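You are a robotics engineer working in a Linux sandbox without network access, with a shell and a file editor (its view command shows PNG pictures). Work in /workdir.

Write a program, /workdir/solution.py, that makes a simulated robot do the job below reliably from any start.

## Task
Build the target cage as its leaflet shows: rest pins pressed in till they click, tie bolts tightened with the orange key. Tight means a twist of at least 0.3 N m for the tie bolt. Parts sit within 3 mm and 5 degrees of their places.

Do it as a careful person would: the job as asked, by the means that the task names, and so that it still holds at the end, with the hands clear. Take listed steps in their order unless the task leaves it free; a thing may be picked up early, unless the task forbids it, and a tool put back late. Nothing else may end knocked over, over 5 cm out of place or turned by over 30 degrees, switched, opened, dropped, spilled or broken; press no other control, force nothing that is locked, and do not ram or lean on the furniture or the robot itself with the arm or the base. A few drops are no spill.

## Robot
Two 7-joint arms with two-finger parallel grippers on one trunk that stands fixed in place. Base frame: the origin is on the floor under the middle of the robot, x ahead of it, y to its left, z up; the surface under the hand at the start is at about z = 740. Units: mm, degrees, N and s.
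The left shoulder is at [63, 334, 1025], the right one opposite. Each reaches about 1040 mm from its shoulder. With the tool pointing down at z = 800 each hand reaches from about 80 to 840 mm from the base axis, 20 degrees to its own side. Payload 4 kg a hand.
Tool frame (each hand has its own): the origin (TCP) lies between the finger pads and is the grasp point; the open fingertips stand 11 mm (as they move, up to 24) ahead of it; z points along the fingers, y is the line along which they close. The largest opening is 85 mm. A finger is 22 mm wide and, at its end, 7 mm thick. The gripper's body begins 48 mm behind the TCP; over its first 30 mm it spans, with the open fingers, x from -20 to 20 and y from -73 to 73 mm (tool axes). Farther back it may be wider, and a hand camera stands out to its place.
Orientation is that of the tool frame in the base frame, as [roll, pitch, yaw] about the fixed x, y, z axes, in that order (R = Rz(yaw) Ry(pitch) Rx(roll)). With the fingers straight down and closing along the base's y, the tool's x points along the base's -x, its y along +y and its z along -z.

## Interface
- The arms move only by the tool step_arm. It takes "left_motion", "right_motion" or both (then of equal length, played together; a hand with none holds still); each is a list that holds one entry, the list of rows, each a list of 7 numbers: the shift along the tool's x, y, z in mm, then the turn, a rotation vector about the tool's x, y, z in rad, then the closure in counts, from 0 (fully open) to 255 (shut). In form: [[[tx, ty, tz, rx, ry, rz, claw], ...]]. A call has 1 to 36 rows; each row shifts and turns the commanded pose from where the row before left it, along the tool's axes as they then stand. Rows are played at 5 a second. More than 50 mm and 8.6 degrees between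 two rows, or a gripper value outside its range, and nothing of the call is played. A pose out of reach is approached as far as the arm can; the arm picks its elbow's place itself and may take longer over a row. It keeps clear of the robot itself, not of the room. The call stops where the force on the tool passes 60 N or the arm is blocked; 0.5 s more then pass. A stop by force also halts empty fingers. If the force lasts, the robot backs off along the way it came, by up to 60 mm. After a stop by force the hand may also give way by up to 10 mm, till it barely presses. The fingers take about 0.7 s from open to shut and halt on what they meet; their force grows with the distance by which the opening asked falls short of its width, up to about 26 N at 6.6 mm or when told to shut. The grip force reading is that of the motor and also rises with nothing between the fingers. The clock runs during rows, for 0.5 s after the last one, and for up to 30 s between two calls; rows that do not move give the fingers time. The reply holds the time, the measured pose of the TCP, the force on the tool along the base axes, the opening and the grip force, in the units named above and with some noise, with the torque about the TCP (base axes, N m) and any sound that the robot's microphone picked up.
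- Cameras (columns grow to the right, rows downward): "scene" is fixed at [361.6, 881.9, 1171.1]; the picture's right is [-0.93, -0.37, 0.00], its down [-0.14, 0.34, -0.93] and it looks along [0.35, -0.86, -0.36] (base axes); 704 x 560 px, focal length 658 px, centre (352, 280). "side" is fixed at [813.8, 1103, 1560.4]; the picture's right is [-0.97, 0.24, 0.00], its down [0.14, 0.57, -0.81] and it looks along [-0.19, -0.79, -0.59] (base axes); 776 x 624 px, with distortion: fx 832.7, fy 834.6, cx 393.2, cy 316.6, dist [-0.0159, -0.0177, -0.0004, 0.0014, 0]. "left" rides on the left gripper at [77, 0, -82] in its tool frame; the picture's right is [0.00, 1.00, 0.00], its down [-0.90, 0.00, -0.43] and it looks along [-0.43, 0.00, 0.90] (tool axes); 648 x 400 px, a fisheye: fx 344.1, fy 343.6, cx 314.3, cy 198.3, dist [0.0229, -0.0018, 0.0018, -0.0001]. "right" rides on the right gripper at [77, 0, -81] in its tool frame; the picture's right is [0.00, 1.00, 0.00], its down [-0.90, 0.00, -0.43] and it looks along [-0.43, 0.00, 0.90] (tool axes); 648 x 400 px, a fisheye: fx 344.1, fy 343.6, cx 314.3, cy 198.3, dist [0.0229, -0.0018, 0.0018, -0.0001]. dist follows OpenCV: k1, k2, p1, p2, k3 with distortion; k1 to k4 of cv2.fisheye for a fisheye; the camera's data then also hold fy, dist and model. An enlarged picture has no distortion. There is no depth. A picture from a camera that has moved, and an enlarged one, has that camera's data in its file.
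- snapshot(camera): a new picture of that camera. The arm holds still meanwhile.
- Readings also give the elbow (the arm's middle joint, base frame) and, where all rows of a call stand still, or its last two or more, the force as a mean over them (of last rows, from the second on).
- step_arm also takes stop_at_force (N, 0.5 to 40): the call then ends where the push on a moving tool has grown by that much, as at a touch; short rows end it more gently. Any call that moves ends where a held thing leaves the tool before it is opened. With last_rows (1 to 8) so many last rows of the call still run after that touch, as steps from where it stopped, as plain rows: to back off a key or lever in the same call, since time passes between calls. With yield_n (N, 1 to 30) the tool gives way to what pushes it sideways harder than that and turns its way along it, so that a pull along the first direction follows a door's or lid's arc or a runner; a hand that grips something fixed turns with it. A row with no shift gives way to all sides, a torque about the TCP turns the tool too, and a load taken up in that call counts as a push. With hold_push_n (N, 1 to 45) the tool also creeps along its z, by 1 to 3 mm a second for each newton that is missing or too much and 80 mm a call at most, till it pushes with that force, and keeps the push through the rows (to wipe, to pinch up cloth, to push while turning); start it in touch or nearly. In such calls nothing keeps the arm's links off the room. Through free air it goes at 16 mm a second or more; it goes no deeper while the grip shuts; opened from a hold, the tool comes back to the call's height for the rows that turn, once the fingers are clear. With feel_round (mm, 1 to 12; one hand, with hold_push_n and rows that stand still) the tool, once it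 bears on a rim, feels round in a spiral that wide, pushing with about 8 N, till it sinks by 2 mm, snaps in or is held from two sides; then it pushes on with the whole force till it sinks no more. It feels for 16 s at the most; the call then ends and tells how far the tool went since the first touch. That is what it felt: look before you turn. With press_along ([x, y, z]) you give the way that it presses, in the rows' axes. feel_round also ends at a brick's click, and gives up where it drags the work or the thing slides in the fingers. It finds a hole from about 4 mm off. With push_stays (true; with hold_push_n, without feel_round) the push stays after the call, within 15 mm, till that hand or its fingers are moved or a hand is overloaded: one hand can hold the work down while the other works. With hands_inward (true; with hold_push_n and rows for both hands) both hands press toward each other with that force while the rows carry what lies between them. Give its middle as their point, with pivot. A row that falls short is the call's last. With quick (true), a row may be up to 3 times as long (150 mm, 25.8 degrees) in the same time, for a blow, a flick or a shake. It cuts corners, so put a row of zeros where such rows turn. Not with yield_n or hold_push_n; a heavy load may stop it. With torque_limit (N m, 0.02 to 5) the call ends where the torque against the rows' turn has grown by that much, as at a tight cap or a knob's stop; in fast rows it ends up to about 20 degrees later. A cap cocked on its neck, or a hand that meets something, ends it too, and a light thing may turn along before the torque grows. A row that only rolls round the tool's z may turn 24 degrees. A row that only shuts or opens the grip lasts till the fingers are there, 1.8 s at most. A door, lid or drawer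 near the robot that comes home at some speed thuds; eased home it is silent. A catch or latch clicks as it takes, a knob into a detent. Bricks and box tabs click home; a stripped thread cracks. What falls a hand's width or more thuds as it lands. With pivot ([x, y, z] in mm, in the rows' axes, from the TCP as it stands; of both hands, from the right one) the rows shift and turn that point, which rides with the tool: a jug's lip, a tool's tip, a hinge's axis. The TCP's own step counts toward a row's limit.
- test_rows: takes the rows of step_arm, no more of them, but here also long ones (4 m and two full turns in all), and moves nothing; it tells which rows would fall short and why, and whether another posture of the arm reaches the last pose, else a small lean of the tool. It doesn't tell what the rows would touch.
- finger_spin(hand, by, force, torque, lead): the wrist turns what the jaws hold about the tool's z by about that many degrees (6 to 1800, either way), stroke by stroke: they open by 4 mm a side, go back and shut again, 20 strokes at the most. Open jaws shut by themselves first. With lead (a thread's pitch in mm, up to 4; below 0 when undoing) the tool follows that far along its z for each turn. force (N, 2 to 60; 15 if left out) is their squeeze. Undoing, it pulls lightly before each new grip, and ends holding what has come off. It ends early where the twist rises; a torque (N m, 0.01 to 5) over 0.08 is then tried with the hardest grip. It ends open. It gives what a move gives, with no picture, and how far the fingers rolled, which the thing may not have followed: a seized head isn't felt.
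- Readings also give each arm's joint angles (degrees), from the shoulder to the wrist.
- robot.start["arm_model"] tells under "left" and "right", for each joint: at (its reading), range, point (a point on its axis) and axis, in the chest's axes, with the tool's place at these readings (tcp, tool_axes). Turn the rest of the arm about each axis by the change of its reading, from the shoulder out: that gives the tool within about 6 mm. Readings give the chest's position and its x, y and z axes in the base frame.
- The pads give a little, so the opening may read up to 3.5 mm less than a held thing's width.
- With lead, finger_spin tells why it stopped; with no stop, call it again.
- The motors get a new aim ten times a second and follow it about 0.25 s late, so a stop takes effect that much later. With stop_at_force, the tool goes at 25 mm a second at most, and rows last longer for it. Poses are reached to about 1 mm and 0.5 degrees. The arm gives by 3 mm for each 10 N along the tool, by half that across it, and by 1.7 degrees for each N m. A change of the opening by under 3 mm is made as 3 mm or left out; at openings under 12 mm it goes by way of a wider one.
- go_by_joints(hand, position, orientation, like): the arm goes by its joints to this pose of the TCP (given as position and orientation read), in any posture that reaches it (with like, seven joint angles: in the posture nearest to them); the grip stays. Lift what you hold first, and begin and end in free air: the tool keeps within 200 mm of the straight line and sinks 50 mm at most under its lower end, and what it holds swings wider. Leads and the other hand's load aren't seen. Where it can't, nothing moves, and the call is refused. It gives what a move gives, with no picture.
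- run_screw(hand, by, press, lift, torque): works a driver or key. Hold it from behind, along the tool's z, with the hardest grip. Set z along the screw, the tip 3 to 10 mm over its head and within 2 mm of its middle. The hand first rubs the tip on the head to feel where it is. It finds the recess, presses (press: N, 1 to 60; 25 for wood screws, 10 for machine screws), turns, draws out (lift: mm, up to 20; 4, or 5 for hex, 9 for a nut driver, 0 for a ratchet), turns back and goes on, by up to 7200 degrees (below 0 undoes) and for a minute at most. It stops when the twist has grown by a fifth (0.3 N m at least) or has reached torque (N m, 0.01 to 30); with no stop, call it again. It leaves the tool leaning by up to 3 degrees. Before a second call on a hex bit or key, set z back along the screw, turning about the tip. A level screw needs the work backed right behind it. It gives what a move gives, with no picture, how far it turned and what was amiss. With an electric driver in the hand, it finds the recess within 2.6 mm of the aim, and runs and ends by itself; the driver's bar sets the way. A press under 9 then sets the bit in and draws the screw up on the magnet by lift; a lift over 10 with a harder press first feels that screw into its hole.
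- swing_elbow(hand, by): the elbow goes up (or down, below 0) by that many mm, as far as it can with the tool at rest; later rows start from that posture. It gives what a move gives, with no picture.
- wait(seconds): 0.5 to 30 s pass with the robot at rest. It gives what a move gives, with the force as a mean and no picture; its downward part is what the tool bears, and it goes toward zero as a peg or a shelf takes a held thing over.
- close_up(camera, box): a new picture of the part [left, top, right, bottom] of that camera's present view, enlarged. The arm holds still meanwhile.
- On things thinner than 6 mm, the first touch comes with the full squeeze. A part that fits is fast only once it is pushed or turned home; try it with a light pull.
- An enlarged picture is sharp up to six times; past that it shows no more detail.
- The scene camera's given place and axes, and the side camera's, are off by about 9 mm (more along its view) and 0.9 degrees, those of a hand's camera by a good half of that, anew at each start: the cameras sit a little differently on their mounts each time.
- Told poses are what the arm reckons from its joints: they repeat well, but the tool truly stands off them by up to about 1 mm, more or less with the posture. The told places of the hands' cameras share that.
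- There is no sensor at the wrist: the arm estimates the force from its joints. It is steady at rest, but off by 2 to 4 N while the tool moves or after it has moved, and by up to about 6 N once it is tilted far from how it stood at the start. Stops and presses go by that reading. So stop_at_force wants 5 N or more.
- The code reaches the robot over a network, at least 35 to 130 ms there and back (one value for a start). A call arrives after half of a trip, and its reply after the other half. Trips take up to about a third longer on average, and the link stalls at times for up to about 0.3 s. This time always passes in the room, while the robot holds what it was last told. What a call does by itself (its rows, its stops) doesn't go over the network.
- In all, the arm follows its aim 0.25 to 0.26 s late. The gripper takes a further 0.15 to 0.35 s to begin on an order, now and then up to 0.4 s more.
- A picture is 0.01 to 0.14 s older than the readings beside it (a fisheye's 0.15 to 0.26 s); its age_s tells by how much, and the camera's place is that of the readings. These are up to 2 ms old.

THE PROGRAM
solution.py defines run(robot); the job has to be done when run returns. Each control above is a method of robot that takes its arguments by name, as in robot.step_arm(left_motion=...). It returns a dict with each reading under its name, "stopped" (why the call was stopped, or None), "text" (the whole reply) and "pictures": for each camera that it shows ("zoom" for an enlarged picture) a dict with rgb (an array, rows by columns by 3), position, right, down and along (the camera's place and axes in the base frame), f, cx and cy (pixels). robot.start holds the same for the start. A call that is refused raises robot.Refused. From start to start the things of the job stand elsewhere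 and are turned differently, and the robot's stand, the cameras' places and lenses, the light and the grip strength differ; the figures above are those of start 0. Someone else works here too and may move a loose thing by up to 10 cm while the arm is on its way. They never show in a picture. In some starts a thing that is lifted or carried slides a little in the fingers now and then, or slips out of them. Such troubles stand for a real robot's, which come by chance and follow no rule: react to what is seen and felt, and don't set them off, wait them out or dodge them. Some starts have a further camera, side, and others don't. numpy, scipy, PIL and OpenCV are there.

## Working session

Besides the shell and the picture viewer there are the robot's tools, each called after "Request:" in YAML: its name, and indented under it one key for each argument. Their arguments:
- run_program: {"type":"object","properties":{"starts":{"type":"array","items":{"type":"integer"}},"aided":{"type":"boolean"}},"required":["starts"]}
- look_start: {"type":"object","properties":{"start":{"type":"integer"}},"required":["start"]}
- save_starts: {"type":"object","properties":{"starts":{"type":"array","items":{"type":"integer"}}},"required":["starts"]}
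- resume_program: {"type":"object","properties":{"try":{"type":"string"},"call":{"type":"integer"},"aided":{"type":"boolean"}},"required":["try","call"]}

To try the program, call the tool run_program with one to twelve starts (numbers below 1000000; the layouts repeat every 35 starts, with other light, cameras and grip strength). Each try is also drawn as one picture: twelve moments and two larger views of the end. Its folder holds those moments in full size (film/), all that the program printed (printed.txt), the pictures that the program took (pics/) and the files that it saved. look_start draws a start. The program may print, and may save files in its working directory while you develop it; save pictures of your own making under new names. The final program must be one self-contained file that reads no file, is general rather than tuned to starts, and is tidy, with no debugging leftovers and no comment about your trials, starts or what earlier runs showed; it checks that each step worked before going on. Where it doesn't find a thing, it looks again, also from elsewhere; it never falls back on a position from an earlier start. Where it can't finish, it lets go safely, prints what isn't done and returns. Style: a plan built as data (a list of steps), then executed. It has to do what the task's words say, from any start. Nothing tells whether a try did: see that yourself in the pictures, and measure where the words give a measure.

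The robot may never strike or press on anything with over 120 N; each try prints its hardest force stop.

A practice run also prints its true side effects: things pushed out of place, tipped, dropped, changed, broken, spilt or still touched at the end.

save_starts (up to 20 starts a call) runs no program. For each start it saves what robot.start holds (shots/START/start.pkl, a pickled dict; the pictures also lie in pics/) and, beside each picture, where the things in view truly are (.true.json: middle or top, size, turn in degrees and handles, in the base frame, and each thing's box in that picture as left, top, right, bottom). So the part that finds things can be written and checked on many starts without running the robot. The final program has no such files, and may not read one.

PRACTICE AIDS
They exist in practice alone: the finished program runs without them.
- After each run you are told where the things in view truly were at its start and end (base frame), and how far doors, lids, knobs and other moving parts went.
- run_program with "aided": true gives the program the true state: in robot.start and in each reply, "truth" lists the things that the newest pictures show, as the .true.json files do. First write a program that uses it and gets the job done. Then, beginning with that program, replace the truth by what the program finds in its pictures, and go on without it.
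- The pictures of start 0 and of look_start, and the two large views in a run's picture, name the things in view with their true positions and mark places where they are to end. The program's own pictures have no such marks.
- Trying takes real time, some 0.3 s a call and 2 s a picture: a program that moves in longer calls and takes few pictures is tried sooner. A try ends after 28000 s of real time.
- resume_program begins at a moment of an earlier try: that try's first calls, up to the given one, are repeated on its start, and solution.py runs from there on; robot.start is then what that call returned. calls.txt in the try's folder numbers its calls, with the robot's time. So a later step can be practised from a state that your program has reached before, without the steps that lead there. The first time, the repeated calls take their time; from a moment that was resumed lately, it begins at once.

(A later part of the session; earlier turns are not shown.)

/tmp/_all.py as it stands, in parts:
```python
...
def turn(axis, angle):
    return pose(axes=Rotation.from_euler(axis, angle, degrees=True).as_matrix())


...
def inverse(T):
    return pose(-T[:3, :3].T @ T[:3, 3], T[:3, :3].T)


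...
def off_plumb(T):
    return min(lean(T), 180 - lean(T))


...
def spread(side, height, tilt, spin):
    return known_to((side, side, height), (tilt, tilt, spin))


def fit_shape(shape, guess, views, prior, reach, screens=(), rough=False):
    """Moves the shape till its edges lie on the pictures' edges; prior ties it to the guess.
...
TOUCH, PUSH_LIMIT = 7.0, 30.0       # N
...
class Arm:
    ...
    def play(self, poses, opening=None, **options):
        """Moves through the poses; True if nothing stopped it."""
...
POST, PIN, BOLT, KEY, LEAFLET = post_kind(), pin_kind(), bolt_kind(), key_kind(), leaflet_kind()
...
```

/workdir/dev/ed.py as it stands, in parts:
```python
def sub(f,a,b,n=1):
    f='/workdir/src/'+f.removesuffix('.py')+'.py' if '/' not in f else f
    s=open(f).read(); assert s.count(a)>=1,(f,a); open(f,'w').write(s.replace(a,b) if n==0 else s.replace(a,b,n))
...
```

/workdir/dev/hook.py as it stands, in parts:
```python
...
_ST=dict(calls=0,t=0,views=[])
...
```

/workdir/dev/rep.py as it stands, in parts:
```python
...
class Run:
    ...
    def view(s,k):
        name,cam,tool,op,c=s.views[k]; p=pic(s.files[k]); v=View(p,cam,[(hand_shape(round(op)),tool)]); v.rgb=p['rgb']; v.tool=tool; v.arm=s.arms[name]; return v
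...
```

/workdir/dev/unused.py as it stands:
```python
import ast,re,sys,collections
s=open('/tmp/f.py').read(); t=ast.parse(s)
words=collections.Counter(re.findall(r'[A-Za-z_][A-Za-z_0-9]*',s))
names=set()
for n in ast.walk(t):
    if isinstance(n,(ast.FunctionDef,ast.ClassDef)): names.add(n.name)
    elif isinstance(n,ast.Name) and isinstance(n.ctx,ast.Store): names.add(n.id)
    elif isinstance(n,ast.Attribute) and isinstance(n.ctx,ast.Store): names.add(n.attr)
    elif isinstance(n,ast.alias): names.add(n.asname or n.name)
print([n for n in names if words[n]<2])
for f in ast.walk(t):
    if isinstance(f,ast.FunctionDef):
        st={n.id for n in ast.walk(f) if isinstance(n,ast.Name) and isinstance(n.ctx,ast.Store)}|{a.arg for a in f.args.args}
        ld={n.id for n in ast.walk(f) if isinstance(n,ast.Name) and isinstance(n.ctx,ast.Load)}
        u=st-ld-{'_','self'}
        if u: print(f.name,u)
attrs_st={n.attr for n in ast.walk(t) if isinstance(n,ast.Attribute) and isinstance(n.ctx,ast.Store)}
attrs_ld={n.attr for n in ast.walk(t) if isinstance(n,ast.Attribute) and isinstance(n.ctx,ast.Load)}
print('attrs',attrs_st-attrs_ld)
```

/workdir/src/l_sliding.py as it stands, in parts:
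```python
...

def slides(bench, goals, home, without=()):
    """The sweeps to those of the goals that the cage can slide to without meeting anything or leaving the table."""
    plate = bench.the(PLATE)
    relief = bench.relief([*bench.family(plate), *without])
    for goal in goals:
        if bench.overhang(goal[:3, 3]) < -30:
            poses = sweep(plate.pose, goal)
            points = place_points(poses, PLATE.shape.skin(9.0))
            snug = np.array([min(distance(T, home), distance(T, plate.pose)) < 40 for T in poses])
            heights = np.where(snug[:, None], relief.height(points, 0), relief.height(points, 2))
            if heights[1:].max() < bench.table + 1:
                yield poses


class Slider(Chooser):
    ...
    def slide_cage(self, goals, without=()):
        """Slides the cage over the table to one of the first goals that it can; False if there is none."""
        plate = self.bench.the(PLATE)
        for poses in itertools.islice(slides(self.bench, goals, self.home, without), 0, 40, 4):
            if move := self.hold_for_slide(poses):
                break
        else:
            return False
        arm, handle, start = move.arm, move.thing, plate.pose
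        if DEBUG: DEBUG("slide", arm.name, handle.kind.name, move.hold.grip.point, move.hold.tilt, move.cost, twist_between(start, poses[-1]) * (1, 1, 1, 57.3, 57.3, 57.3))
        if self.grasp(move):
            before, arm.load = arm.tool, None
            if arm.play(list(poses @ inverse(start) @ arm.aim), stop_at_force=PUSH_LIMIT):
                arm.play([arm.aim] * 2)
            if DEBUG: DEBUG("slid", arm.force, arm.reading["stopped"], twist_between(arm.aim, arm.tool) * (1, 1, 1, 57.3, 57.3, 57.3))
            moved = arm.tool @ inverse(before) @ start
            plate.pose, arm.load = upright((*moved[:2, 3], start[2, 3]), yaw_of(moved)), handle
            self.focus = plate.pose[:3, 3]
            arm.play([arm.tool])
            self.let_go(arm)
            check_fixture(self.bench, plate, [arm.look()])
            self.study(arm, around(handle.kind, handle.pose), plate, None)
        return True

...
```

```bash
cd /workdir; cat src/c_vision.py | sed -n 130,342p
```

```text
def match_edges(shape, T, view, index, reach, rough=False):
    points = carry(T, shape.point[index])
    pixels = view.project(points)
    along = unit(view.project(points + 0.1 * shape.tangent[index] @ T[:3, :3].T) - pixels)
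    across = along[:, ::-1] * [1, -1]
    outward = view.project(points + 0.1 * shape.outward[index] @ T[:3, :3].T) - pixels
    across *= np.where(np.sum(across * outward, 1) < 0, -1, 1)[:, None]
    pixel = float(np.median(np.linalg.norm(points - view.eye, axis=1)) / view.focal[0])
    width = int(np.ceil(reach / pixel)) + 1
    offsets = np.arange(-width - 2, width + 3)
    grid = pixels[:, None, None] + offsets[:, None, None] * across[:, None, None] + \
        np.array([-1.0, 0, 1])[:, None] * along[:, None, None]
    warm = shape.channel[index][:, None] == WARM
    images = view.silhouettes if rough else view.channels
    profile = np.where(warm, *(sample(images[c], grid).mean(2) for c in (WARM, GREY)))
    slope = (profile[:, 2:] - profile[:, :-2]) / 2
    tone = shape.tone[index][:, None]
    slope = np.where(tone == EITHER, np.abs(slope), slope * tone)
    peak = slope[:, 1:-1]
    contrast = peak / np.where(warm, 150, profile[:, 2:-2] + 50)
    valid = (peak >= slope[:, :-2]) & (peak > slope[:, 2:]) & (contrast > 0.022)
    merit = valid * np.sqrt(np.clip(contrast, 0, 0.25)) * np.exp(-0.7 * (offsets[2:-2] / width) ** 2)
    best, rows = merit.argmax(1), np.arange(len(index))
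    before, at, after = (slope[rows, best + k] for k in range(3))
    offset = offsets[2:-2][best] + 0.5 * (before - after) / np.minimum(before - 2 * at + after, -1e-6)
    spot = pixels + across * np.clip(offset, -width - 1, width + 1)[:, None]
    normal = unit(np.cross(view.rays(spot), view.rays(spot + along)))
    normal *= np.sign(np.sum(normal * (view.rays(spot + across) - view.rays(spot)), 1))[:, None]
    return Matches(index, normal, merit[rows, best] > 0, view.eye, pixel)


def misfit(shape, T, matches):
    """The edge points' distances from their planes, and how these change with a twist of T."""
    points = carry(T, shape.point[matches.index])
    rates = np.c_[matches.normal, np.cross(points - T[:3, 3], matches.normal)]
    return np.sum(matches.normal * (points - matches.eye), 1), rates


@dataclass
class Fit:
    pose: np.ndarray
    support: float = 0.0
    mark_support: float = 0.0
    count: int = 0      # edge points that were found
    shown: int = 0      # those that should be
    information: np.ndarray = field(default_factory=lambda: np.zeros((6, 6)))

    @property
    def merit(self):
        """From 0 to 1: how well the pictures bear the pose out."""
        return (2 * self.support + self.mark_support) / 3 * min(1.0, self.count / 40)

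    def weight(self):
        """By which to rank fits to the same pictures."""
        return self.merit * self.count


def known_to(shifts, turns, axes=np.eye(3)):
    """The information matrix of a pose that is known to these mm along, and degrees about, the given axes."""
    frame = np.kron(np.eye(2), axes)
    return frame @ np.diag(1 / np.r_[shifts, np.radians(turns)] ** 2) @ frame.T


def spread(side, height, tilt, spin):
    return known_to((side, side, height), (tilt, tilt, spin))


def fit_shape(shape, guess, views, prior, reach, screens=(), rough=False):
    """Moves the shape till its edges lie on the pictures' edges; prior ties it to the guess.

    A rough fit heeds only the outline of what is dark or warm, and so finds its way from farther off.
    """
    T, result = guess, Fit(guess)
    finest = max(3.0 if rough else shape.play,
                 1.2 * np.mean([np.linalg.norm(v.eye - T[:3, 3]) / v.focal[0] for v in views]))
    rounds = max(1, int(np.ceil(np.log(max(reach / finest, 1)) / np.log(1.6))))
    outline = carry(T, shape.point[::max(1, len(shape.point) // 80)])
    blocking = [[body for body in [*screens, *view.screens] if passes_near(*body, view.eye, outline, 15).any()]
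                for view in views]
    for width in np.r_[[reach] * (1 + rough), np.geomspace(max(reach, finest), finest, rounds + 1)]:
        indices = [visible_edges(shape, T, view, bodies) for view, bodies in zip(views, blocking)]
        if rough:
            indices = [index[shape.outline_only[index] * shape.tone[index] != 0] for index in indices]
        found = [match_edges(shape, T, view, index, width, rough)
                 for view, index in zip(views, indices) if len(index) > 5]
        if not found:
            return Fit(guess)
        for _ in range(3):
            errors, rates = (np.concatenate(a) for a in zip(*(misfit(shape, T, m) for m in found)))
            weights = np.concatenate([m.found * np.where(shape.tone[m.index] == EITHER, 0.4, 1.0) for m in found])
            weights = weights / (1 + (errors / (0.4 * width)) ** 2) ** 2 / max(width, finest) ** 2
            weights *= min(1.0, INDEPENDENT_POINTS * len(found) / len(weights))
            information = rates.T @ (rates * weights[:, None])
            pull = rates.T @ (errors * weights) + prior @ twist_between(guess, T)
            T = twisted(T, -np.linalg.solve(information + prior, pull))
        good = np.concatenate([m.found for m in found]) & (np.abs(errors) < finest)
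        marks = np.concatenate([shape.group[m.index] >= MARKS for m in found])
        mark_support = good[marks].mean() if marks.sum() > 8 else good.mean()
        result = Fit(T, good.mean(), mark_support, int(good.sum()), len(good), information)
    return result


def best_fit(shape, guesses, views, prior, reach, screens=()):
    return max((fit_shape(shape, guess, views, prior, reach, screens) for guess in guesses), key=Fit.weight)


def fit_apart(shape, guess, views, prior, reach, screens):
    """As fit_shape, but view by view, since no two views agree to a hair; the results are then joined."""
    fits = [fit_shape(shape, guess, [view], prior, reach, screens) for view in views]
    doubt, information, pull = np.linalg.inv(spread(0.8, 0.8, 0.5, 0.5)), np.zeros((6, 6)), np.zeros(6)
    for fit in fits:
        trust = np.linalg.inv(np.eye(6) + fit.information @ doubt) * fit.merit ** 2
        information += trust @ fit.information
        pull += trust @ (fit.information + prior) @ twist_between(guess, fit.pose)
    supports = np.average([(fit.support, fit.mark_support) for fit in fits], 0, [fit.shown + 1e-6 for fit in fits])
    counts = np.sum([(fit.count, fit.shown) for fit in fits], 0)
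    return Fit(twisted(guess, np.linalg.solve(information + prior, pull)), *supports, *counts)


def solve_mounting(sightings, mounting):
    """From (view, fit) pairs of one level thing, and the information on the camera's mounting that there is so far:

    the camera's true pose in its supposed frame, the new information, the thing's pose, and how ill each pair agrees.
    """
    thing = first = sightings[-1][1].pose
    correction, prior = np.zeros(6), spread(30, 30, 0.3, 10)
    for _ in range(3):
        normal, discords = np.zeros((12, 12)), []
        normal[:6, :6], normal[6:, 6:] = prior, mounting
        pull = np.r_[prior @ twist_between(thing, aligned(first, UP)), -mounting @ correction]
        for view, fit in sightings:
            camera = view.pose @ twisted(np.eye(4), correction)
            seen = camera @ inverse(view.pose) @ fit.pose
            axes, lever, error = camera[:3, :3], seen[:3, 3] - camera[:3, 3], twist_between(thing, seen)
            rates = np.c_[np.eye(6), -np.block([[axes, np.cross(axes.T, lever).T], [np.zeros((3, 3)), axes]])]
            doubt = np.linalg.inv(fit.information + spread(50, 50, 9, 9)) + np.linalg.inv(spread(0.4, 0.4, 0.1, 0.1))
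            normal += rates.T @ np.linalg.solve(doubt, rates)
            pull += rates.T @ np.linalg.solve(doubt, error)
            discords.append(np.sqrt(error @ np.linalg.solve(doubt, error)))
        step = np.linalg.solve(normal, pull)
        thing, correction = twisted(thing, step[:6]), correction + step[6:]
    return twisted(np.eye(4), correction), np.linalg.inv(np.linalg.inv(normal)[6:, 6:]), thing, discords


class Chart:
    """The bench from above, put together from several views: what is dark or warm at each height."""

    def __init__(self, views, frame, halves, screens=(), cell=2.5):
        """It reaches by halves along the x and y of frame."""
        steps = np.meshgrid(*(np.arange(-half, half + 1, cell) for half in halves), [0.0])
        self.cell, self.yaw, self.grid = cell, yaw_of(frame), carry(frame, np.concatenate(steps, -1))[..., :2]
        self.views = [(view, view.open_pixels(screens)) for view in views]
        self.layers = {}

    def layer(self, channel, z):
        """The cue where nearly all the views that show a spot agree on it."""
        if (channel, z) not in self.layers:
            size = self.grid.shape[:2]
            points = np.dstack([self.grid, np.full(size, z)])[::4, ::4]
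            spots = np.moveaxis(np.indices(size)[::-1], 0, -1).astype(np.float32) / 4
            total, weights = np.zeros((2, *size), np.float32)
            for view, mask in self.views:
                coarse = np.dstack([view.project(points),
                                    1e5 / np.sum((points - view.eye) ** 2, -1)]).astype(np.float32)
                fine = cv2.remap(coarse, spots, None, cv2.INTER_LINEAR, borderMode=cv2.BORDER_REPLICATE)
                cue, seen = (cv2.remap(image, fine[..., 0], fine[..., 1], cv2.INTER_LINEAR)
                             for image in (view.cues[channel], mask))
                weight = seen * (1.3 - cue) * fine[..., 2]
                total, weights = total + weight * cue, weights + weight
            self.layers[channel, z] = total / np.maximum(weights, 1e-9)
        return self.layers[channel, z]

    def pattern(self, signs):
        """For level cuts through the (channel, shape, pose) signs: weights for a cue inside less that just outside."""
        radius = max(np.linalg.norm(carry(T, sign.hull)[:, :2], axis=1).max() for _, sign, T in signs)
        half = int(radius / self.cell) + 5
        spots = np.moveaxis(np.mgrid[-half:half + 1, -half:half + 1][::-1], 0, -1) * self.cell
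        cuts = {}
        for channel, sign, T in signs:
            heights = carry(T, sign.hull)[:, 2]
            for z in np.linspace(heights.min(), heights.max(), 2 * int(np.clip(np.ptp(heights) / 14, 1, 3)) + 1)[1::2]:
                points = carry(inverse(T), np.dstack([spots, np.full(spots.shape[:2], z)]))
                inside = np.any([(points @ planes[:, :3].T + planes[:, 3]).max(-1) < 0 for planes in sign.solids], 0)
                cuts[channel, 2 * round(z / 2)] = inside | cuts.get((channel, 2 * round(z / 2)), False)
        for (channel, z), inside in cuts.items():
            if inside.any():
                weights = inside / inside.sum()
                for axis, way in itertools.product((0, 1), (1, -1)):
                    near, farther, farthest = (np.roll(inside, cells * way, axis) for cells in (1, 2, 3))
                    beside = (farther | farthest) & ~(inside | near)
                    weights = weights - beside / beside.sum() / 4
                yield channel, z, weights.astype(np.float32)

    def peaks(self, signs, yaws, count):
        """The best (score, shift and turn on the bench) for signs that are given as they stand over the origin."""
        pattern = list(self.pattern(signs))
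        best = np.full(self.grid.shape[:2], -1.0, np.float32)
        best_yaw = np.zeros_like(best)
        for yaw in yaws:
            score = 0
            for channel, z, weights in pattern:
                turning = cv2.getRotationMatrix2D((len(weights) // 2,) * 2, float(self.yaw - yaw), 1)
                turned = cv2.warpAffine(weights, turning, weights.shape)
                score += cv2.filter2D(self.layer(channel, z), -1, turned) / len(pattern)
            best_yaw[score > best] = yaw
            best = np.maximum(best, score)
        found = []
        for _ in range(count):
            row, column = np.unravel_index(best.argmax(), best.shape)
            found.append((float(best[row, column]), upright((*self.grid[row, column], 0), best_yaw[row, column])))
            cv2.circle(best, (int(column), int(row)), 6, -1.0, -1)
        return found
```

```bash
cd /workdir/dev; cat rep.py; cat t27.py; cat ed.py
```

```text
from tools import *
import lay
OFFLINE=1
load(globals(),'zz'); exec(open('/workdir/dev/hook.py').read())
import json,types,time
from PIL import Image
def pic(f):
    d=json.load(open(f[:-4]+'.json')); d['rgb']=np.array(Image.open(f).convert('RGB')); return d
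class Run:
    def __init__(s,d,name='bench.pkl'):
        s.d=sorted(glob.glob(f'/workdir/runs/{d}'+('' if 'start' in d else '*')))[0]; s.n=int(s.d.split('start')[1])
        s.L=restore(s.d+'/'+name,None,Fitter); s.b=s.L.bench; s.arms={a.name:a for a in s.L.arms}
        st=[f for f in (s.d+'/bench.pkl',) if os.path.exists(f)]
        if st and name!='bench.pkl': restore(st[0],None,Lookout)
        s.views=list(_ST['views'])
        fs=[f for f in sorted(glob.glob(s.d+'/pics/*.png'),key=lambda f:int(os.path.basename(f).split('_')[0])) if not os.path.basename(f).startswith('000')]
        s.files=[None]*(len(s.views)-len(fs))+fs
    def view(s,k):
        name,cam,tool,op,c=s.views[k]; p=pic(s.files[k]); v=View(p,cam,[(hand_shape(round(op)),tool)]); v.rgb=p['rgb']; v.tool=tool; v.arm=s.arms[name]; return v
    def show(s,ks,cols=2,scale=1,out='/workdir/v/a.png',more=(),things=True):
        ims=[]
        for k in ks:
            v=s.view(k); im=np.ascontiguousarray(v.rgb[...,::-1])
            for t in s.b.things*things:
                if t.kind is not UNSEEN: im=overlay(v,[t.body],s.b.screens([t]),im=im)
            if more: im=overlay(v,more,im=im)
            cv2.putText(im,str(k),(5,25),0,.8,(255,0,255),2); ims.append(im)
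        mont(ims,out,cols,scale)
    def table(s):
        for t in s.b.things: print('%-10s'%t.kind.name,t.pose[:3,3].round(1),'yaw %.0f lean %.0f'%(yaw_of(t.pose),lean(t.pose)),t.holder.kind.name if t.holder else '')
from rep import *
import sys
from rep import _ST,_KINDS
ims=[]
for spec in sys.argv[3:]:
    name,ks=spec.split(':'); r=Run(name)
    fits={(n,k):(name,T) for n,k,name,T in _ST['fits'] if k!='holder'}
    for k in map(int,ks.split(',')):
        v=r.view(k)
        nm,T=next(f for (n,_),f in fits.items() if n==k)
        im=overlay(v,[(_KINDS[nm].shape,T)])
        cv2.putText(im,name[9:]+':'+str(k),(5,25),0,.8,(255,0,255),2); ims.append(cv2.resize(im,(648,648*im.shape[0]//im.shape[1])))
        print(k,nm,v.focal[0],T[:3,3].round(1),'lean %.1f'%lean(T),tool_angles(v.tool).round(0),v.arm.name)
mont(ims,'/workdir/v/a.png',int(sys.argv[1]),float(sys.argv[2]))
def sub(f,a,b,n=1):
    f='/workdir/src/'+f.removesuffix('.py')+'.py' if '/' not in f else f
    s=open(f).read(); assert s.count(a)>=1,(f,a); open(f,'w').write(s.replace(a,b) if n==0 else s.replace(a,b,n))
def cut(f,a,b,new):
    f='/workdir/src/'+f.removesuffix('.py')+'.py' if '/' not in f else f
    s=open(f).read(); i=s.index(a); j=s.index(b,i) if b else len(s); open(f,'w').write(s[:i]+new+s[j:])
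```

```bash
cd /workdir/dev; cat > t93.py <<'E'
from rep import *
from rep import _ST,_KINDS
import sys
for name in sys.argv[1:]:
    r=Run(name); out=[]
    for n,k,nm,T in _ST['fits']:
        if nm!='post' or k not in('take','inspect'): continue
        v=r.view(n); prior=spread(3,1,2,8)
        a,b=(fit_shape(POST.shape,T@turn('z',s),[v],prior,2.0) for s in (0,60))
        out.append(f"{k[0]}{n}{'L' if off_plumb(T)>20 else ''}:{a.mark_support:.2f}/{b.mark_support:.2f}"+('***' if b.mark_support>a.mark_support-.08 else '')+(f'({a.merit:.2f},{a.count}/{b.merit:.2f},{b.count})' if b.mark_support>a.mark_support-.08 else ''))
    print(name,' '.join(out))
E
for s in 88 98 70 71 72 73 76 85 87 90 95 104; do python3 t93.py 027_start$s & done; wait
```

```text
027_start90 t41L:0.96/0.46 i44:1.00/1.00***(0.96,99/0.96,99) t46:1.00/1.00***(0.97,110/0.97,110) i49:1.00/1.00***(0.97,112/0.97,112) t51:1.00/1.00***(0.94,104/0.94,104) i54:1.00/1.00***(0.95,107/0.95,107) t56:1.00/1.00***(0.95,98/0.95,98) i61:0.92/0.92***(0.86,88/0.86,88) t78:1.00/0.57 i81:1.00/0.57 t83:1.00/1.00***(0.94,97/0.94,97) i86:1.00/1.00***(0.89,88/0.89,88) t88:1.00/1.00***(0.93,96/0.93,96) i91:1.00/1.00***(0.87,85/0.87,85) t93:1.00/0.53 i96:1.00/0.46
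027_start85 t44:1.00/1.00***(1.00,100/1.00,100) i49:0.96/0.96***(0.98,95/0.98,95) t51:1.00/1.00***(0.99,105/0.99,105) i54:1.00/1.00***(0.94,97/0.94,97) t56:0.96/0.96***(0.93,98/0.93,98) i61:0.96/0.96***(0.91,94/0.91,94) t63:1.00/1.00***(0.92,98/0.92,98) i68:1.00/1.00***(0.99,105/0.99,105) t90L:0.83/0.45 i93:0.75/0.75***(0.77,100/0.77,100) t95:1.00/1.00***(0.95,101/0.95,101) i98:1.00/1.00***(0.97,110/0.97,110) t100:1.00/1.00***(0.94,100/0.94,100) i103:0.92/0.92***(0.79,77/0.79,77) t105:0.98/0.44 i108:1.00/0.45
027_start70 t44:1.00/0.45 i47:1.00/0.45 t49L:0.82/0.35 i52:1.00/1.00***(0.94,101/0.94,101) t54:1.00/0.44 i57:1.00/0.44 t59L:0.57/0.08 i62:1.00/0.60 t74:0.92/0.92***(0.90,94/0.90,94) i77:0.83/0.83***(0.78,82/0.78,82) t79:1.00/1.00***(0.94,97/0.94,97) i82:1.00/1.00***(0.95,99/0.95,99) t84:1.00/0.43 i87:1.00/0.44 t89:0.93/0.44 i92:1.00/0.44
027_start71 t46:1.00/1.00***(0.95,109/0.95,109) i49:1.00/0.62 t51:1.00/1.00***(0.92,93/0.92,93) i54:1.00/1.00***(0.92,93/0.92,93) t56:1.00/0.44 i59:1.00/0.60 t61:1.00/1.00***(0.96,111/0.96,111) i64:1.00/0.62 t76:1.00/1.00***(0.94,97/0.94,97) i79:1.00/1.00***(0.88,87/0.88,87) t81:1.00/1.00***(0.92,93/0.92,93) i84:0.92/0.92***(0.86,87/0.86,87) t86:1.00/1.00***(0.94,96/0.94,96) i89:1.00/1.00***(0.89,87/0.89,87) t91:1.00/0.63 i94:1.00/0.77
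027_start104 t33:1.00/0.44 i36:1.00/0.44 t38:1.00/0.44 i41:1.00/0.44 t43:1.00/0.44 i46:1.00/0.44 t48:0.96/0.63 i57:1.00/0.63 t69L:0.86/0.23 i72:0.93/0.49 t74:1.00/0.63 i77:1.00/0.51 t79:1.00/0.44 i82:1.00/0.43 t87:1.00/0.60 i90:1.00/0.60
027_start95 t41:1.00/0.43 i46:1.00/0.44 t48:1.00/0.45 i53:1.00/0.46 t55L:0.78/0.22 i58:1.00/1.00***(0.90,91/0.90,91) t60:1.00/0.43 i63:1.00/0.44 t80:1.00/0.43 i83:1.00/0.43 t85:1.00/0.43 i88:1.00/0.47 t90:1.00/0.45 i93:1.00/0.46 t95:1.00/0.44 i98:1.00/0.44
027_start98 t41:1.00/1.00***(0.96,101/0.96,101) i44:1.00/1.00***(0.92,94/0.92,94) t46:1.00/0.45 i49:1.00/0.48 t51:1.00/1.00***(0.96,110/0.96,110) i54:1.00/1.00***(0.99,115/0.99,115) t56:1.00/0.43 i59:0.98/0.42 t71L:0.96/0.39 i96:1.00/1.00***(0.92,106/0.92,106) t102:1.00/1.00***(0.93,95/0.93,95) i105:1.00/1.00***(0.92,94/0.92,94) t107:1.00/1.00***(0.95,106/0.95,106) i110:1.00/0.61 t112:1.00/1.00***(0.95,107/0.95,107) i115:1.00/1.00***(0.90,96/0.90,96) t117:1.00/1.00***(0.91,92/0.91,92) i126:0.88/0.88***(0.81,82/0.81,82)
027_start73 t41L:1.00/0.00 i43L:1.00/0.00 t44:1.00/1.00***(0.92,94/0.92,94) i51:1.00/1.00***(0.91,92/0.91,92) t53:1.00/1.00***(0.92,93/0.92,93) i56:1.00/1.00***(0.91,91/0.91,91) t58:0.93/0.36 i61:0.96/0.38 t63:1.00/0.55 i66:1.00/0.44 t78:1.00/0.45 i81:1.00/0.53 t83L:0.97/0.44 i88:1.00/1.00***(0.87,85/0.87,85) t90L:0.80/0.27 i95:0.92/0.92***(0.90,94/0.90,94) t97:1.00/0.45 i100:1.00/0.47
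027_start72 t26L:0.88/0.88***(0.86,91/0.86,91) i29:1.00/1.00***(0.96,99/0.96,99) t49:0.92/0.92***(0.88,92/0.88,92) i52:0.92/0.92***(0.90,95/0.90,95) t54:1.00/0.80 i57:1.00/0.60 t59:1.00/1.00***(0.96,107/0.96,107) i62:1.00/1.00***(0.98,110/0.98,110) t64:1.00/0.44 i69:1.00/0.44 t81:1.00/0.44 i84:1.00/0.44 t86:1.00/1.00***(0.94,96/0.94,96) i89:0.75/0.75***(0.78,92/0.78,92) t91:1.00/0.43 i94:1.00/0.44 t96:1.00/1.00***(0.92,101/0.92,101) i99:1.00/1.00***(0.93,117/0.88,104)
027_start87 t26L:1.00/0.00 i28L:1.00/0.00 t50:1.00/0.60 i53:1.00/0.60 t55L:0.85/0.30 i58:1.00/1.00***(0.96,123/0.96,123) t60:0.93/0.36 i63:0.96/0.39 t65:1.00/1.00***(0.94,97/0.94,97) i68:1.00/1.00***(0.96,100/0.96,100) t80:1.00/1.00***(0.97,101/0.97,101) i83:0.96/0.96***(0.92,95/0.92,95) t85L:0.78/0.26 i88:0.75/0.75***(0.76,109/0.76,109) t90:0.98/0.43 i93:1.00/0.44 t95L:0.82/0.35 i100:0.96/0.96***(0.92,96/0.92,96)
027_start88 t26L:0.90/0.28 i29:1.00/0.60 t48:1.00/1.00***(0.91,92/0.91,92) i57:0.96/0.96***(0.91,94/0.91,94) t59:1.00/1.00***(0.95,143/0.95,130) i62:1.00/0.80 t64:1.00/1.00***(0.95,99/0.95,99) i67:1.00/1.00***(0.98,112/0.98,112) t69:1.00/0.63 i72:1.00/0.63 t84L:0.84/0.40 i87:1.00/1.00***(0.84,105/0.84,105) t89:1.00/0.60 i92:1.00/0.63 t94:1.00/1.00***(0.92,93/0.92,93) i97:1.00/1.00***(0.91,91/0.91,91) t99:1.00/0.43 i102:1.00/0.44 t104:0.96/0.96***(0.92,95/0.92,95) i107:1.00/1.00***(0.87,85/0.87,85)
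027_start76 t41:1.00/1.00***(0.98,121/0.98,121) i44:1.00/0.63 t46L:0.02/0.02***(0.00,2/0.00,2) t54:1.00/0.44 t55:1.00/0.44 i60:1.00/0.60 t62:1.00/0.44 i65:1.00/0.44 t67:0.46/0.46***(0.42,42/0.42,42) t72:1.00/0.43 i75:0.96/0.42 t94:0.46/0.37 t99:1.00/0.63 i102:0.88/0.78 t104L:0.85/0.30 i107:0.88/0.88***(0.83,108/0.83,108) t109:0.98/0.39 i112:0.95/0.36 t114:0.98/0.41 t119L:0.88/0.38 i122:0.83/0.83***(0.85,105/0.85,105)
```

```bash
cd /workdir/dev; cat > p.py <<'E'
from ed import *
sub('l_sliding','''def slides(bench''','''def haul(poses):
    """The rows' poses for a sweep: brisk, since slack posts creep round under the pull, and eased off at the end."""
    shares = (1 - np.cos(np.linspace(0, np.pi, len(poses) // 4 + 3)[1:])) / 2
    return poses[[*np.round(shares * (len(poses) - 1)).astype(int), -2]]


def slides(bench''')
sub('l_sliding','''            if arm.play(list(poses @ inverse(start) @ arm.aim), stop_at_force=PUSH_LIMIT):
                arm.play([arm.aim] * 2)
''','''            arm.play(list(haul(poses) @ inverse(start) @ arm.aim))
''')
E
python3 p.py; cd ..; sed -n 45,75p src/l_sliding.py; python3 - <<'E'
import numpy as np
for n in range(2,70):
    s=(1-np.cos(np.linspace(0,np.pi,n//4+3)[1:]))/2
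    i=np.r_[0,np.round(s*(n-1)).astype(int)]
    print(n,np.diff(i).max(),len(i)-1,end=' | ')
E
```

```text
                    options += [Move(cost + room + posture_costs(arm, steps @ take, 50).max(), arm, handle, hold,
                                     take, None, steps[-1] @ take, hold.grip.width + TAKE_PLAY)
                                for arm, cost in self.arm_costs()]
        for move in sorted((move for move in options if np.isfinite(move.cost)), key=lambda move: move.cost)[:12]:
            hover = hover_over(move.thing.kind, move.thing.pose, move.take)
            onward = [*(steps @ move.take), raised(move.put, 50)]
            if not self.is_bad(move) and self.can_reach(move.arm, hover, move.opening, onward):
                return move
        return None

    def slide_cage(self, goals, without=()):
        """Slides the cage over the table to one of the first goals that it can; False if there is none."""
        plate = self.bench.the(PLATE)
        for poses in itertools.islice(slides(self.bench, goals, self.home, without), 0, 40, 4):
            if move := self.hold_for_slide(poses):
                break
        else:
            return False
        arm, handle, start = move.arm, move.thing, plate.pose
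        if DEBUG: DEBUG("slide", arm.name, handle.kind.name, move.hold.grip.point, move.hold.tilt, move.cost, twist_between(start, poses[-1]) * (1, 1, 1, 57.3, 57.3, 57.3))
        if self.grasp(move):
            before, arm.load = arm.tool, None
            arm.play(list(haul(poses) @ inverse(start) @ arm.aim))
            if DEBUG: DEBUG("slid", arm.force, arm.reading["stopped"], twist_between(arm.aim, arm.tool) * (1, 1, 1, 57.3, 57.3, 57.3))
            moved = arm.tool @ inverse(before) @ start
            plate.pose, arm.load = upright((*moved[:2, 3], start[2, 3]), yaw_of(moved)), handle
            self.focus = plate.pose[:3, 3]
            arm.play([arm.tool])
            self.let_go(arm)
            check_fixture(self.bench, plate, [arm.look()])
            self.study(arm, around(handle.kind, handle.pose), plate, None)
2 1 2 | 3 1 2 | 4 1 3 | 5 2 3 | 6 3 3 | 7 3 3 | 8 3 4 | 9 3 4 | 10 4 4 | 11 4 4 | 12 3 5 | 13 4 5 | 14 5 5 | 15 4 5 | 16 4 6 | 17 4 6 | 18 5 6 | 19 5 6 | 20 5 7 | 21 4 7 | 22 5 7 | 23 5 7 | 24 5 8 | 25 5 8 | 26 5 8 | 27 5 8 | 28 5 9 | 29 5 9 | 30 5 9 | 31 6 9 | 32 5 10 | 33 5 10 | 34 6 10 | 35 5 10 | 36 5 11 | 37 6 11 | 38 5 11 | 39 6 11 | 40 6 12 | 41 5 12 | 42 6 12 | 43 6 12 | 44 5 13 | 45 6 13 | 46 5 13 | 47 6 13 | 48 6 14 | 49 5 14 | 50 6 14 | 51 6 14 | 52 5 15 | 53 6 15 | 54 6 15 | 55 6 15 | 56 6 16 | 57 6 16 | 58 6 16 | 59 6 16 | 60 6 17 | 61 6 17 | 62 6 17 | 63 6 17 | 64 6 18 | 65 6 18 | 66 6 18 | 67 6 18 | 68 6 19 | 69 6 19 | 
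```

```bash
cd /workdir; sed -i 's|len(poses) // 4 + 3|len(poses) // 5 + 3|' src/l_sliding.py; dev/b.sh e9; python3 dev/final.py /tmp/f.py; python3 dev/unused.py; grep -n "PUSH_LIMIT" src/*; cat src/m_rescue.py
```

```text
['run']
attrs set()
src/d_arms.py:6:TOUCH, PUSH_LIMIT = 7.0, 30.0       # N
src/d_arms.py:167:            went_on = self.play(between(self.aim, goal, 2.5), stop_at_force=PUSH_LIMIT)
src/d_arms.py:169:            if not went_on or "snap" in self.heard or self.force[2] > PUSH_LIMIT:


# ---------------------------------------------------------------- getting at parts in tight spots

GRAZE = 5.0
SHOVE_FORCE = 12.0      # N


def gap_to(thing, points):
    """The least distance, as seen from above."""
    return np.linalg.norm((carry(thing.pose, thing.kind.shape.skin(7.0))[:, None] - points)[..., :2], axis=-1).min()


def free_runs(bench, thing):
    """For one level direction after another, the shifts by which the part can go that way and stay on the table."""
    points = carry(raised(thing.pose, 1.5), thing.kind.shape.skin(7.0))
    others = [other for other in bench.things if other is not thing and distance(other.pose, thing.pose) < 500]
    points = points[~inside(others, points, -1.0)]
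    middle = points.mean(0)
    lengthwise = azimuth(np.linalg.svd((points - middle)[:, :2], full_matrices=False)[2][0])
    for angle in (*range(0, 360, 15), -7, 7, 173, 187):
        shifts = np.arange(6.0, 200, 6)[:, None] * level(lengthwise + angle)
        barred = inside(others, (points + shifts[:, None]).reshape(-1, 3), -1.5).reshape(len(shifts), -1).any(1)
        barred |= bench.overhang(middle + shifts) > max(bench.overhang(middle), -15) + 15
        yield shifts[:np.argmax(np.r_[barred, True])]


def ways_out(bench, arms, thing):
    """Shifts, the shortest first, after which the part lies in the open; they go a little farther than need be."""
    kind, relief, found = thing.kind, bench.relief([thing]), []
    flat = laid_flat(kind, thing.pose)
    flat = raised(flat, bench.table - lowest(kind, flat))
    takes = [(tool, carry(tool, hand_shape(round(hold.grip.width + TAKE_PLAY), round(hold.grip.width)).hull))
             for hold, tool, _ in ways_to_take(kind, flat, (-20.0, 0.0, 25.0, 50.0))]
    tools, hands = (np.array(column) for column in zip(*takes))
    for shifts in filter(len, free_runs(bench, thing)):
        there = np.array([pose(shift) for shift in shifts])[:, None] @ tools
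        reached = np.any([np.isfinite(posture_costs(arm, there, 60)) for arm, _ in arms], 0)
        roomy = np.any(reached & (relief.gap(hands + shifts[:, None, None], 1) > 0.8), 1)
        first = next((k for k in np.flatnonzero(roomy) if not covers(bench, thing, shifts[k])), None)
        if first is not None:
            last = max(k for k in np.flatnonzero(roomy) if k <= first + 4)
            found.append((np.linalg.norm(shifts[first]) + 15 * (first + 4 - last), shifts[last]))
    return [shift for _, shift in sorted(found, key=lambda pair: pair[0])]


def snatches(bench, arms, thing, draws):
    """Moves, the best first, that get hold of a part, askew or off its middle, and draw it by one of the shifts."""
    kind, T = thing.kind, thing.pose
    slopes = {grip: abs(T[2, :3] @ grip.across) for grip in kind.grips if not grip.headroom}
    least = {grip: min(slopes[other] for other in slopes if other.point == grip.point and other.width == grip.width)
             for grip in slopes}
    grips = [grip for grip in slopes if slopes[grip] <= min(least[grip], 0.72)]
    holds = [Hold(grip, way + skew, tilt, shift) for grip in grips for way in (90, -90) for tilt in TILTS[1::2]
             for skew in ((0, -20, 20, -40, 40) if grip.width < 30 else (0, -12, 12)) for shift in (0, -7, 7)]
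    ways = [(hold, tool) for hold in holds if (tool := hold.tool(kind, T)) is not None]
    if not ways:
        return
    awkward = np.array([hold.grip.cost + abs(abs(hold.way) - 90) / 15 + abs(hold.shift) / 10 + 4 * slopes[hold.grip]
                        for hold, _ in ways])
    costs = np.array([cost + awkward + posture_costs(arm, np.array([tool for _, tool in ways]), 60)
                      for arm, cost in arms])
    whole, relief = bench.relief(), bench.relief([thing])
    for flat in np.argsort(costs, axis=None)[:np.isfinite(costs).sum()]:
        a, w = np.unravel_index(flat, costs.shape)
        (hold, tool), width = ways[w], ways[w][0].grip.width
        if room_cost(relief, tool, width, NARROW_PLAY) == np.inf or not fits_in_hand(kind, inverse(tool) @ T):
            continue
        play = next((play for play in (7, 12, 18, 25, 35, 48) if width + play <= WIDE_OPEN and
                     whole.gap(carry(tool, hand_points(width + play)), 0) > 0), None)
        for draw in draws if play and room_cost(relief, tool, width, play) < np.inf else ():
            if relief.gap(place_points(sweep(tool, shifted(tool, draw)), hand_points(width)), 0).min() > 0.8:
                yield Move(costs[a, w], arms[a][0], thing, hold, tool, None, shifted(tool, draw), width + play)
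                break


def shoves(bench, arms, thing):
    """Moves, the best first, on which the shut fingers push the part out into the open."""
    skin = carry(thing.pose, thing.kind.shape.skin(3.0))
    middle, whole, relief, hand = skin.mean(0), bench.relief(), bench.relief([thing]), hand_points(SHUT)
    for shift in ways_out(bench, arms, thing):
        way, side, found = unit(shift), np.cross(UP, unit(shift)), []
        for off, quarter, tilt in itertools.product((0, -5, 5), range(4), (0, 25, -20, 45)):
            lane = skin[np.abs((skin - middle) @ side - off) < 13]
            tips = middle + off * side + way * (np.min((lane - middle) @ way) - 19)
            first = tool_pose(tips, azimuth(way) + 90 * quarter, tilt) @ pose((0, 0, -finger_tip(SHUT)))
            last = shifted(first, shift + 8 * way)
            sink = relief.gap(place_points(sweep(first, last), hand_shape(SHUT).hull), 0).min() - 2
            first, last = raised(first, -sink), raised(last, -sink)
            bite = np.max(lane[(lane - tips) @ way < 40, 2]) - (tips[2] - sink - 6 * abs(np.sin(np.radians(tilt))))
            starts_clear = bite > 3 and whole.gap(carry(first, hand), 0) > 0
            if starts_clear and relief.gap(place_points(sweep(first, last), hand), 0).min() > 0:
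                cost = abs(off) / 5 + 4 / bite + abs(tilt) / 40 + 0.3 * (quarter % 2)
                found += [Move(cost + more + posture_costs(arm, np.array([first, last]), 60).max(),
                               arm, thing, None, first, None, last, SHUT) for arm, more in arms]
        yield from sorted((move for move in found if np.isfinite(move.cost)), key=lambda move: move.cost)[:4]


class Rescuer(Slider):
    """Gets at parts that lie where the fingers can't take them in the usual way, as after a fall."""

    def can_try(self, move):
        return not self.is_bad(move) and \
            self.can_reach(move.arm, raised(move.take, 45), move.opening, [move.take, move.put, raised(move.put, 60)])

    def go_down_to(self, move):
        thing = move.thing
        self.focus = middle_of(thing.kind, thing.pose)
        self.go(move.arm, raised(move.take, 45), move.opening)
        view = move.arm.look(around(thing.kind, thing.pose))
        fit = free_fit(self.bench, thing.kind, thing.pose, view, self.bench.screens([thing]))
        if DEBUG: DEBUG("before", thing.kind.name, fit.merit, fit.count, fit.shown, twist_between(thing.pose, fit.pose) * (1, 1, 1, 57.3, 57.3, 57.3), thing.kind.shape, fit.pose)
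        if fit.merit < 0.3 and fit.shown > 60:
            self.bench.things.remove(thing)
            raise Trouble(f"the {thing.kind.name} is not where it was")
        self.reach_down(move.arm, move.take)

    def snatch(self, move):
        """Gets hold of the part, draws it out from under what covers it, and lays it down in the open."""
        arm, thing = move.arm, move.thing
        self.go_down_to(move)
        if arm.grip(SHUT) < 4:
            raise Trouble(f"the fingers did not get the {thing.kind.name}")
        arm.load, arm.held = thing, inverse(arm.tool) @ thing.pose
        drawn = arm.play(between(arm.aim, raised(move.put, 1), 5), stop_at_force=SHOVE_FORCE)
        thing.pose = arm.tool @ arm.held
        if not drawn:
            self.let_go(arm)
            raise Trouble(f"the {thing.kind.name} does not come out")
        self.lift(arm)
        self.set_down(arm)

    def shove(self, move):
        arm = move.arm
        self.go_down_to(move)
        arm.play(between(arm.aim, raised(move.put, arm.aim[2, 3] - move.put[2, 3]), 5), stop_at_force=SHOVE_FORCE)
        arm.play([shifted(arm.aim, 4 * unit((move.take - move.put)[:3, 3]))])
        arm.rise(50)
        self.bench.things.remove(move.thing)
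        self.focus, self.is_sure = (self.focus + arm.tool[:3, 3]) / 2, False

    def dislodge(self, thing):
        """Brings a part that lies loose out into the open, somehow; False if it finds no way."""
        bench, arms = self.bench, self.arm_costs()
        if thing.holder:
            return False
        draws = ways_out(bench, arms, thing) if covers(bench, thing) else [np.zeros(3)]
        for act, options in ((self.snatch, snatches(bench, arms, thing, draws)),
                             (self.shove, shoves(bench, arms, thing))):
            if move := next(filter(self.can_try, itertools.islice(options, 25)), None):
                if DEBUG: DEBUG("dislodge", act.__name__, thing.kind.name, thing.pose[:3, 3], move.cost, tool_angles(move.take), (move.put - move.take)[:3, 3])
                act(move)
                return True
        return False

    def clear_away(self, thing, points):
        """Takes the part to a stop that is well away from the points; False if it finds no way."""
        found = self.stage(thing, lambda there: min(self.last_effort(there), 8) + 4 * (gap_to(there, points) < 90))
        return self.carry_out(found) or self.dislodge(thing)

    def strays(self):
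        """The loose parts that lie on or over the plate, or that the cage bars the way to."""
        return [thing for thing in self.bench.loose() if thing.hemmed_in or
                self.over_plate(carry(thing.pose, thing.kind.shape.skin(7.0))).any()]

    def over_plate(self, points):
        return np.all(np.abs(carry(inverse(self.bench.the(PLATE).pose), points)[..., :2]) < (96, 51), -1)

    def slide_away(self, thing):
        """Slides the cage away from a part beside it, if bolts hold it together; False if that gains nothing."""
        plate, middle = self.bench.the(PLATE), middle_of(thing.kind, thing.pose)
        if self.over_plate(middle) or sum(part.kind is BOLT for part in self.bench.cage()) < 2:
            return False
        outline, outward = carry(plate.pose, PLATE.shape.skin(9.0)[::3]), level(azimuth(plate.pose[:3, 3]))
        shifts = np.vstack([np.zeros(3), *(length * level(np.arange(0.0, 360, 15)) for length in range(40, 200, 20))])
        gaps = np.array([min(gap_to(thing, outline + shift), 90) for shift in shifts])
        costs = np.linalg.norm(shifts, axis=1) / 6 + np.maximum(shifts @ outward, 0) / 2 - gaps
        goals = [shifted(plate.pose, shifts[k]) for k in np.argsort(costs) if gaps[k] > gaps[0] + 25]
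        if not self.slide_cage(goals, [thing] * bool(covers(self.bench, thing))):
            return False
        self.focus, self.is_sure = middle, False
        return True

    def open_cage(self, thing):
        """Takes a part off the cage again, the nearest to the thing that is free on top; False if that can't help."""
        cage, points = self.bench.cage(), carry(thing.pose, thing.kind.shape.hull[::4])
        parts = sorted((part for part in cage if part.kind is not PIN), key=lambda part: gap_to(part, points))
        thing.hemmed_in = thing.kind is not KEY and bool(parts) and gap_to(parts[0], points) < 70
        on_top = (part for part in parts if not any(rests_on(other, part) for other in cage))
        return thing.hemmed_in and any(self.clear_away(part, points) for part in on_top)

    def graze_leaflet(self, thing, places):
        """For a part that stands beside the leaflet: a move on which the hand may graze its edge."""
        leaflet = self.bench.the(LEAFLET)
        leaflet.pose = leaflet.pose @ pose((-GRAZE * np.sign(carry(inverse(leaflet.pose), thing.pose[:3, 3])[0]), 0, 0))
        return self.move_toward(thing, places)

    def get_at(self, things, places):
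        """When none of the things can be brought to the places: the first remedy that there is, from the mildest on."""
        stuck = [thing for thing in things if not self.options(thing, self.spots_for(thing), 1)]
        outlines = [carry(thing.pose, thing.kind.shape.hull[::4]) for thing in things]
        points = np.vstack([*outlines, pose_of(places[0])[:3, 3]])
        near = sorted((thing for thing in self.bench.loose() if thing not in things and gap_to(thing, points) < 60),
                      key=lambda thing: (bool(thing.holder), thing.kind is KEY, gap_to(thing, points)))
        remedies = [(self.dislodge, stuck),
                    (self.slide_away, stuck),
                    (lambda thing: self.clear_away(thing, points), near),
                    (lambda thing: self.carry_out(self.graze_leaflet(thing, places)), things[:1]),
                    (self.dislodge, [thing for thing in things if thing not in stuck]),
                    (self.open_cage, stuck)]
        if not any(remedy(thing) for remedy, subjects in remedies for thing in subjects):
            raise Trouble(f"there is no way to bring a {things[0].kind.name} to its place")
```

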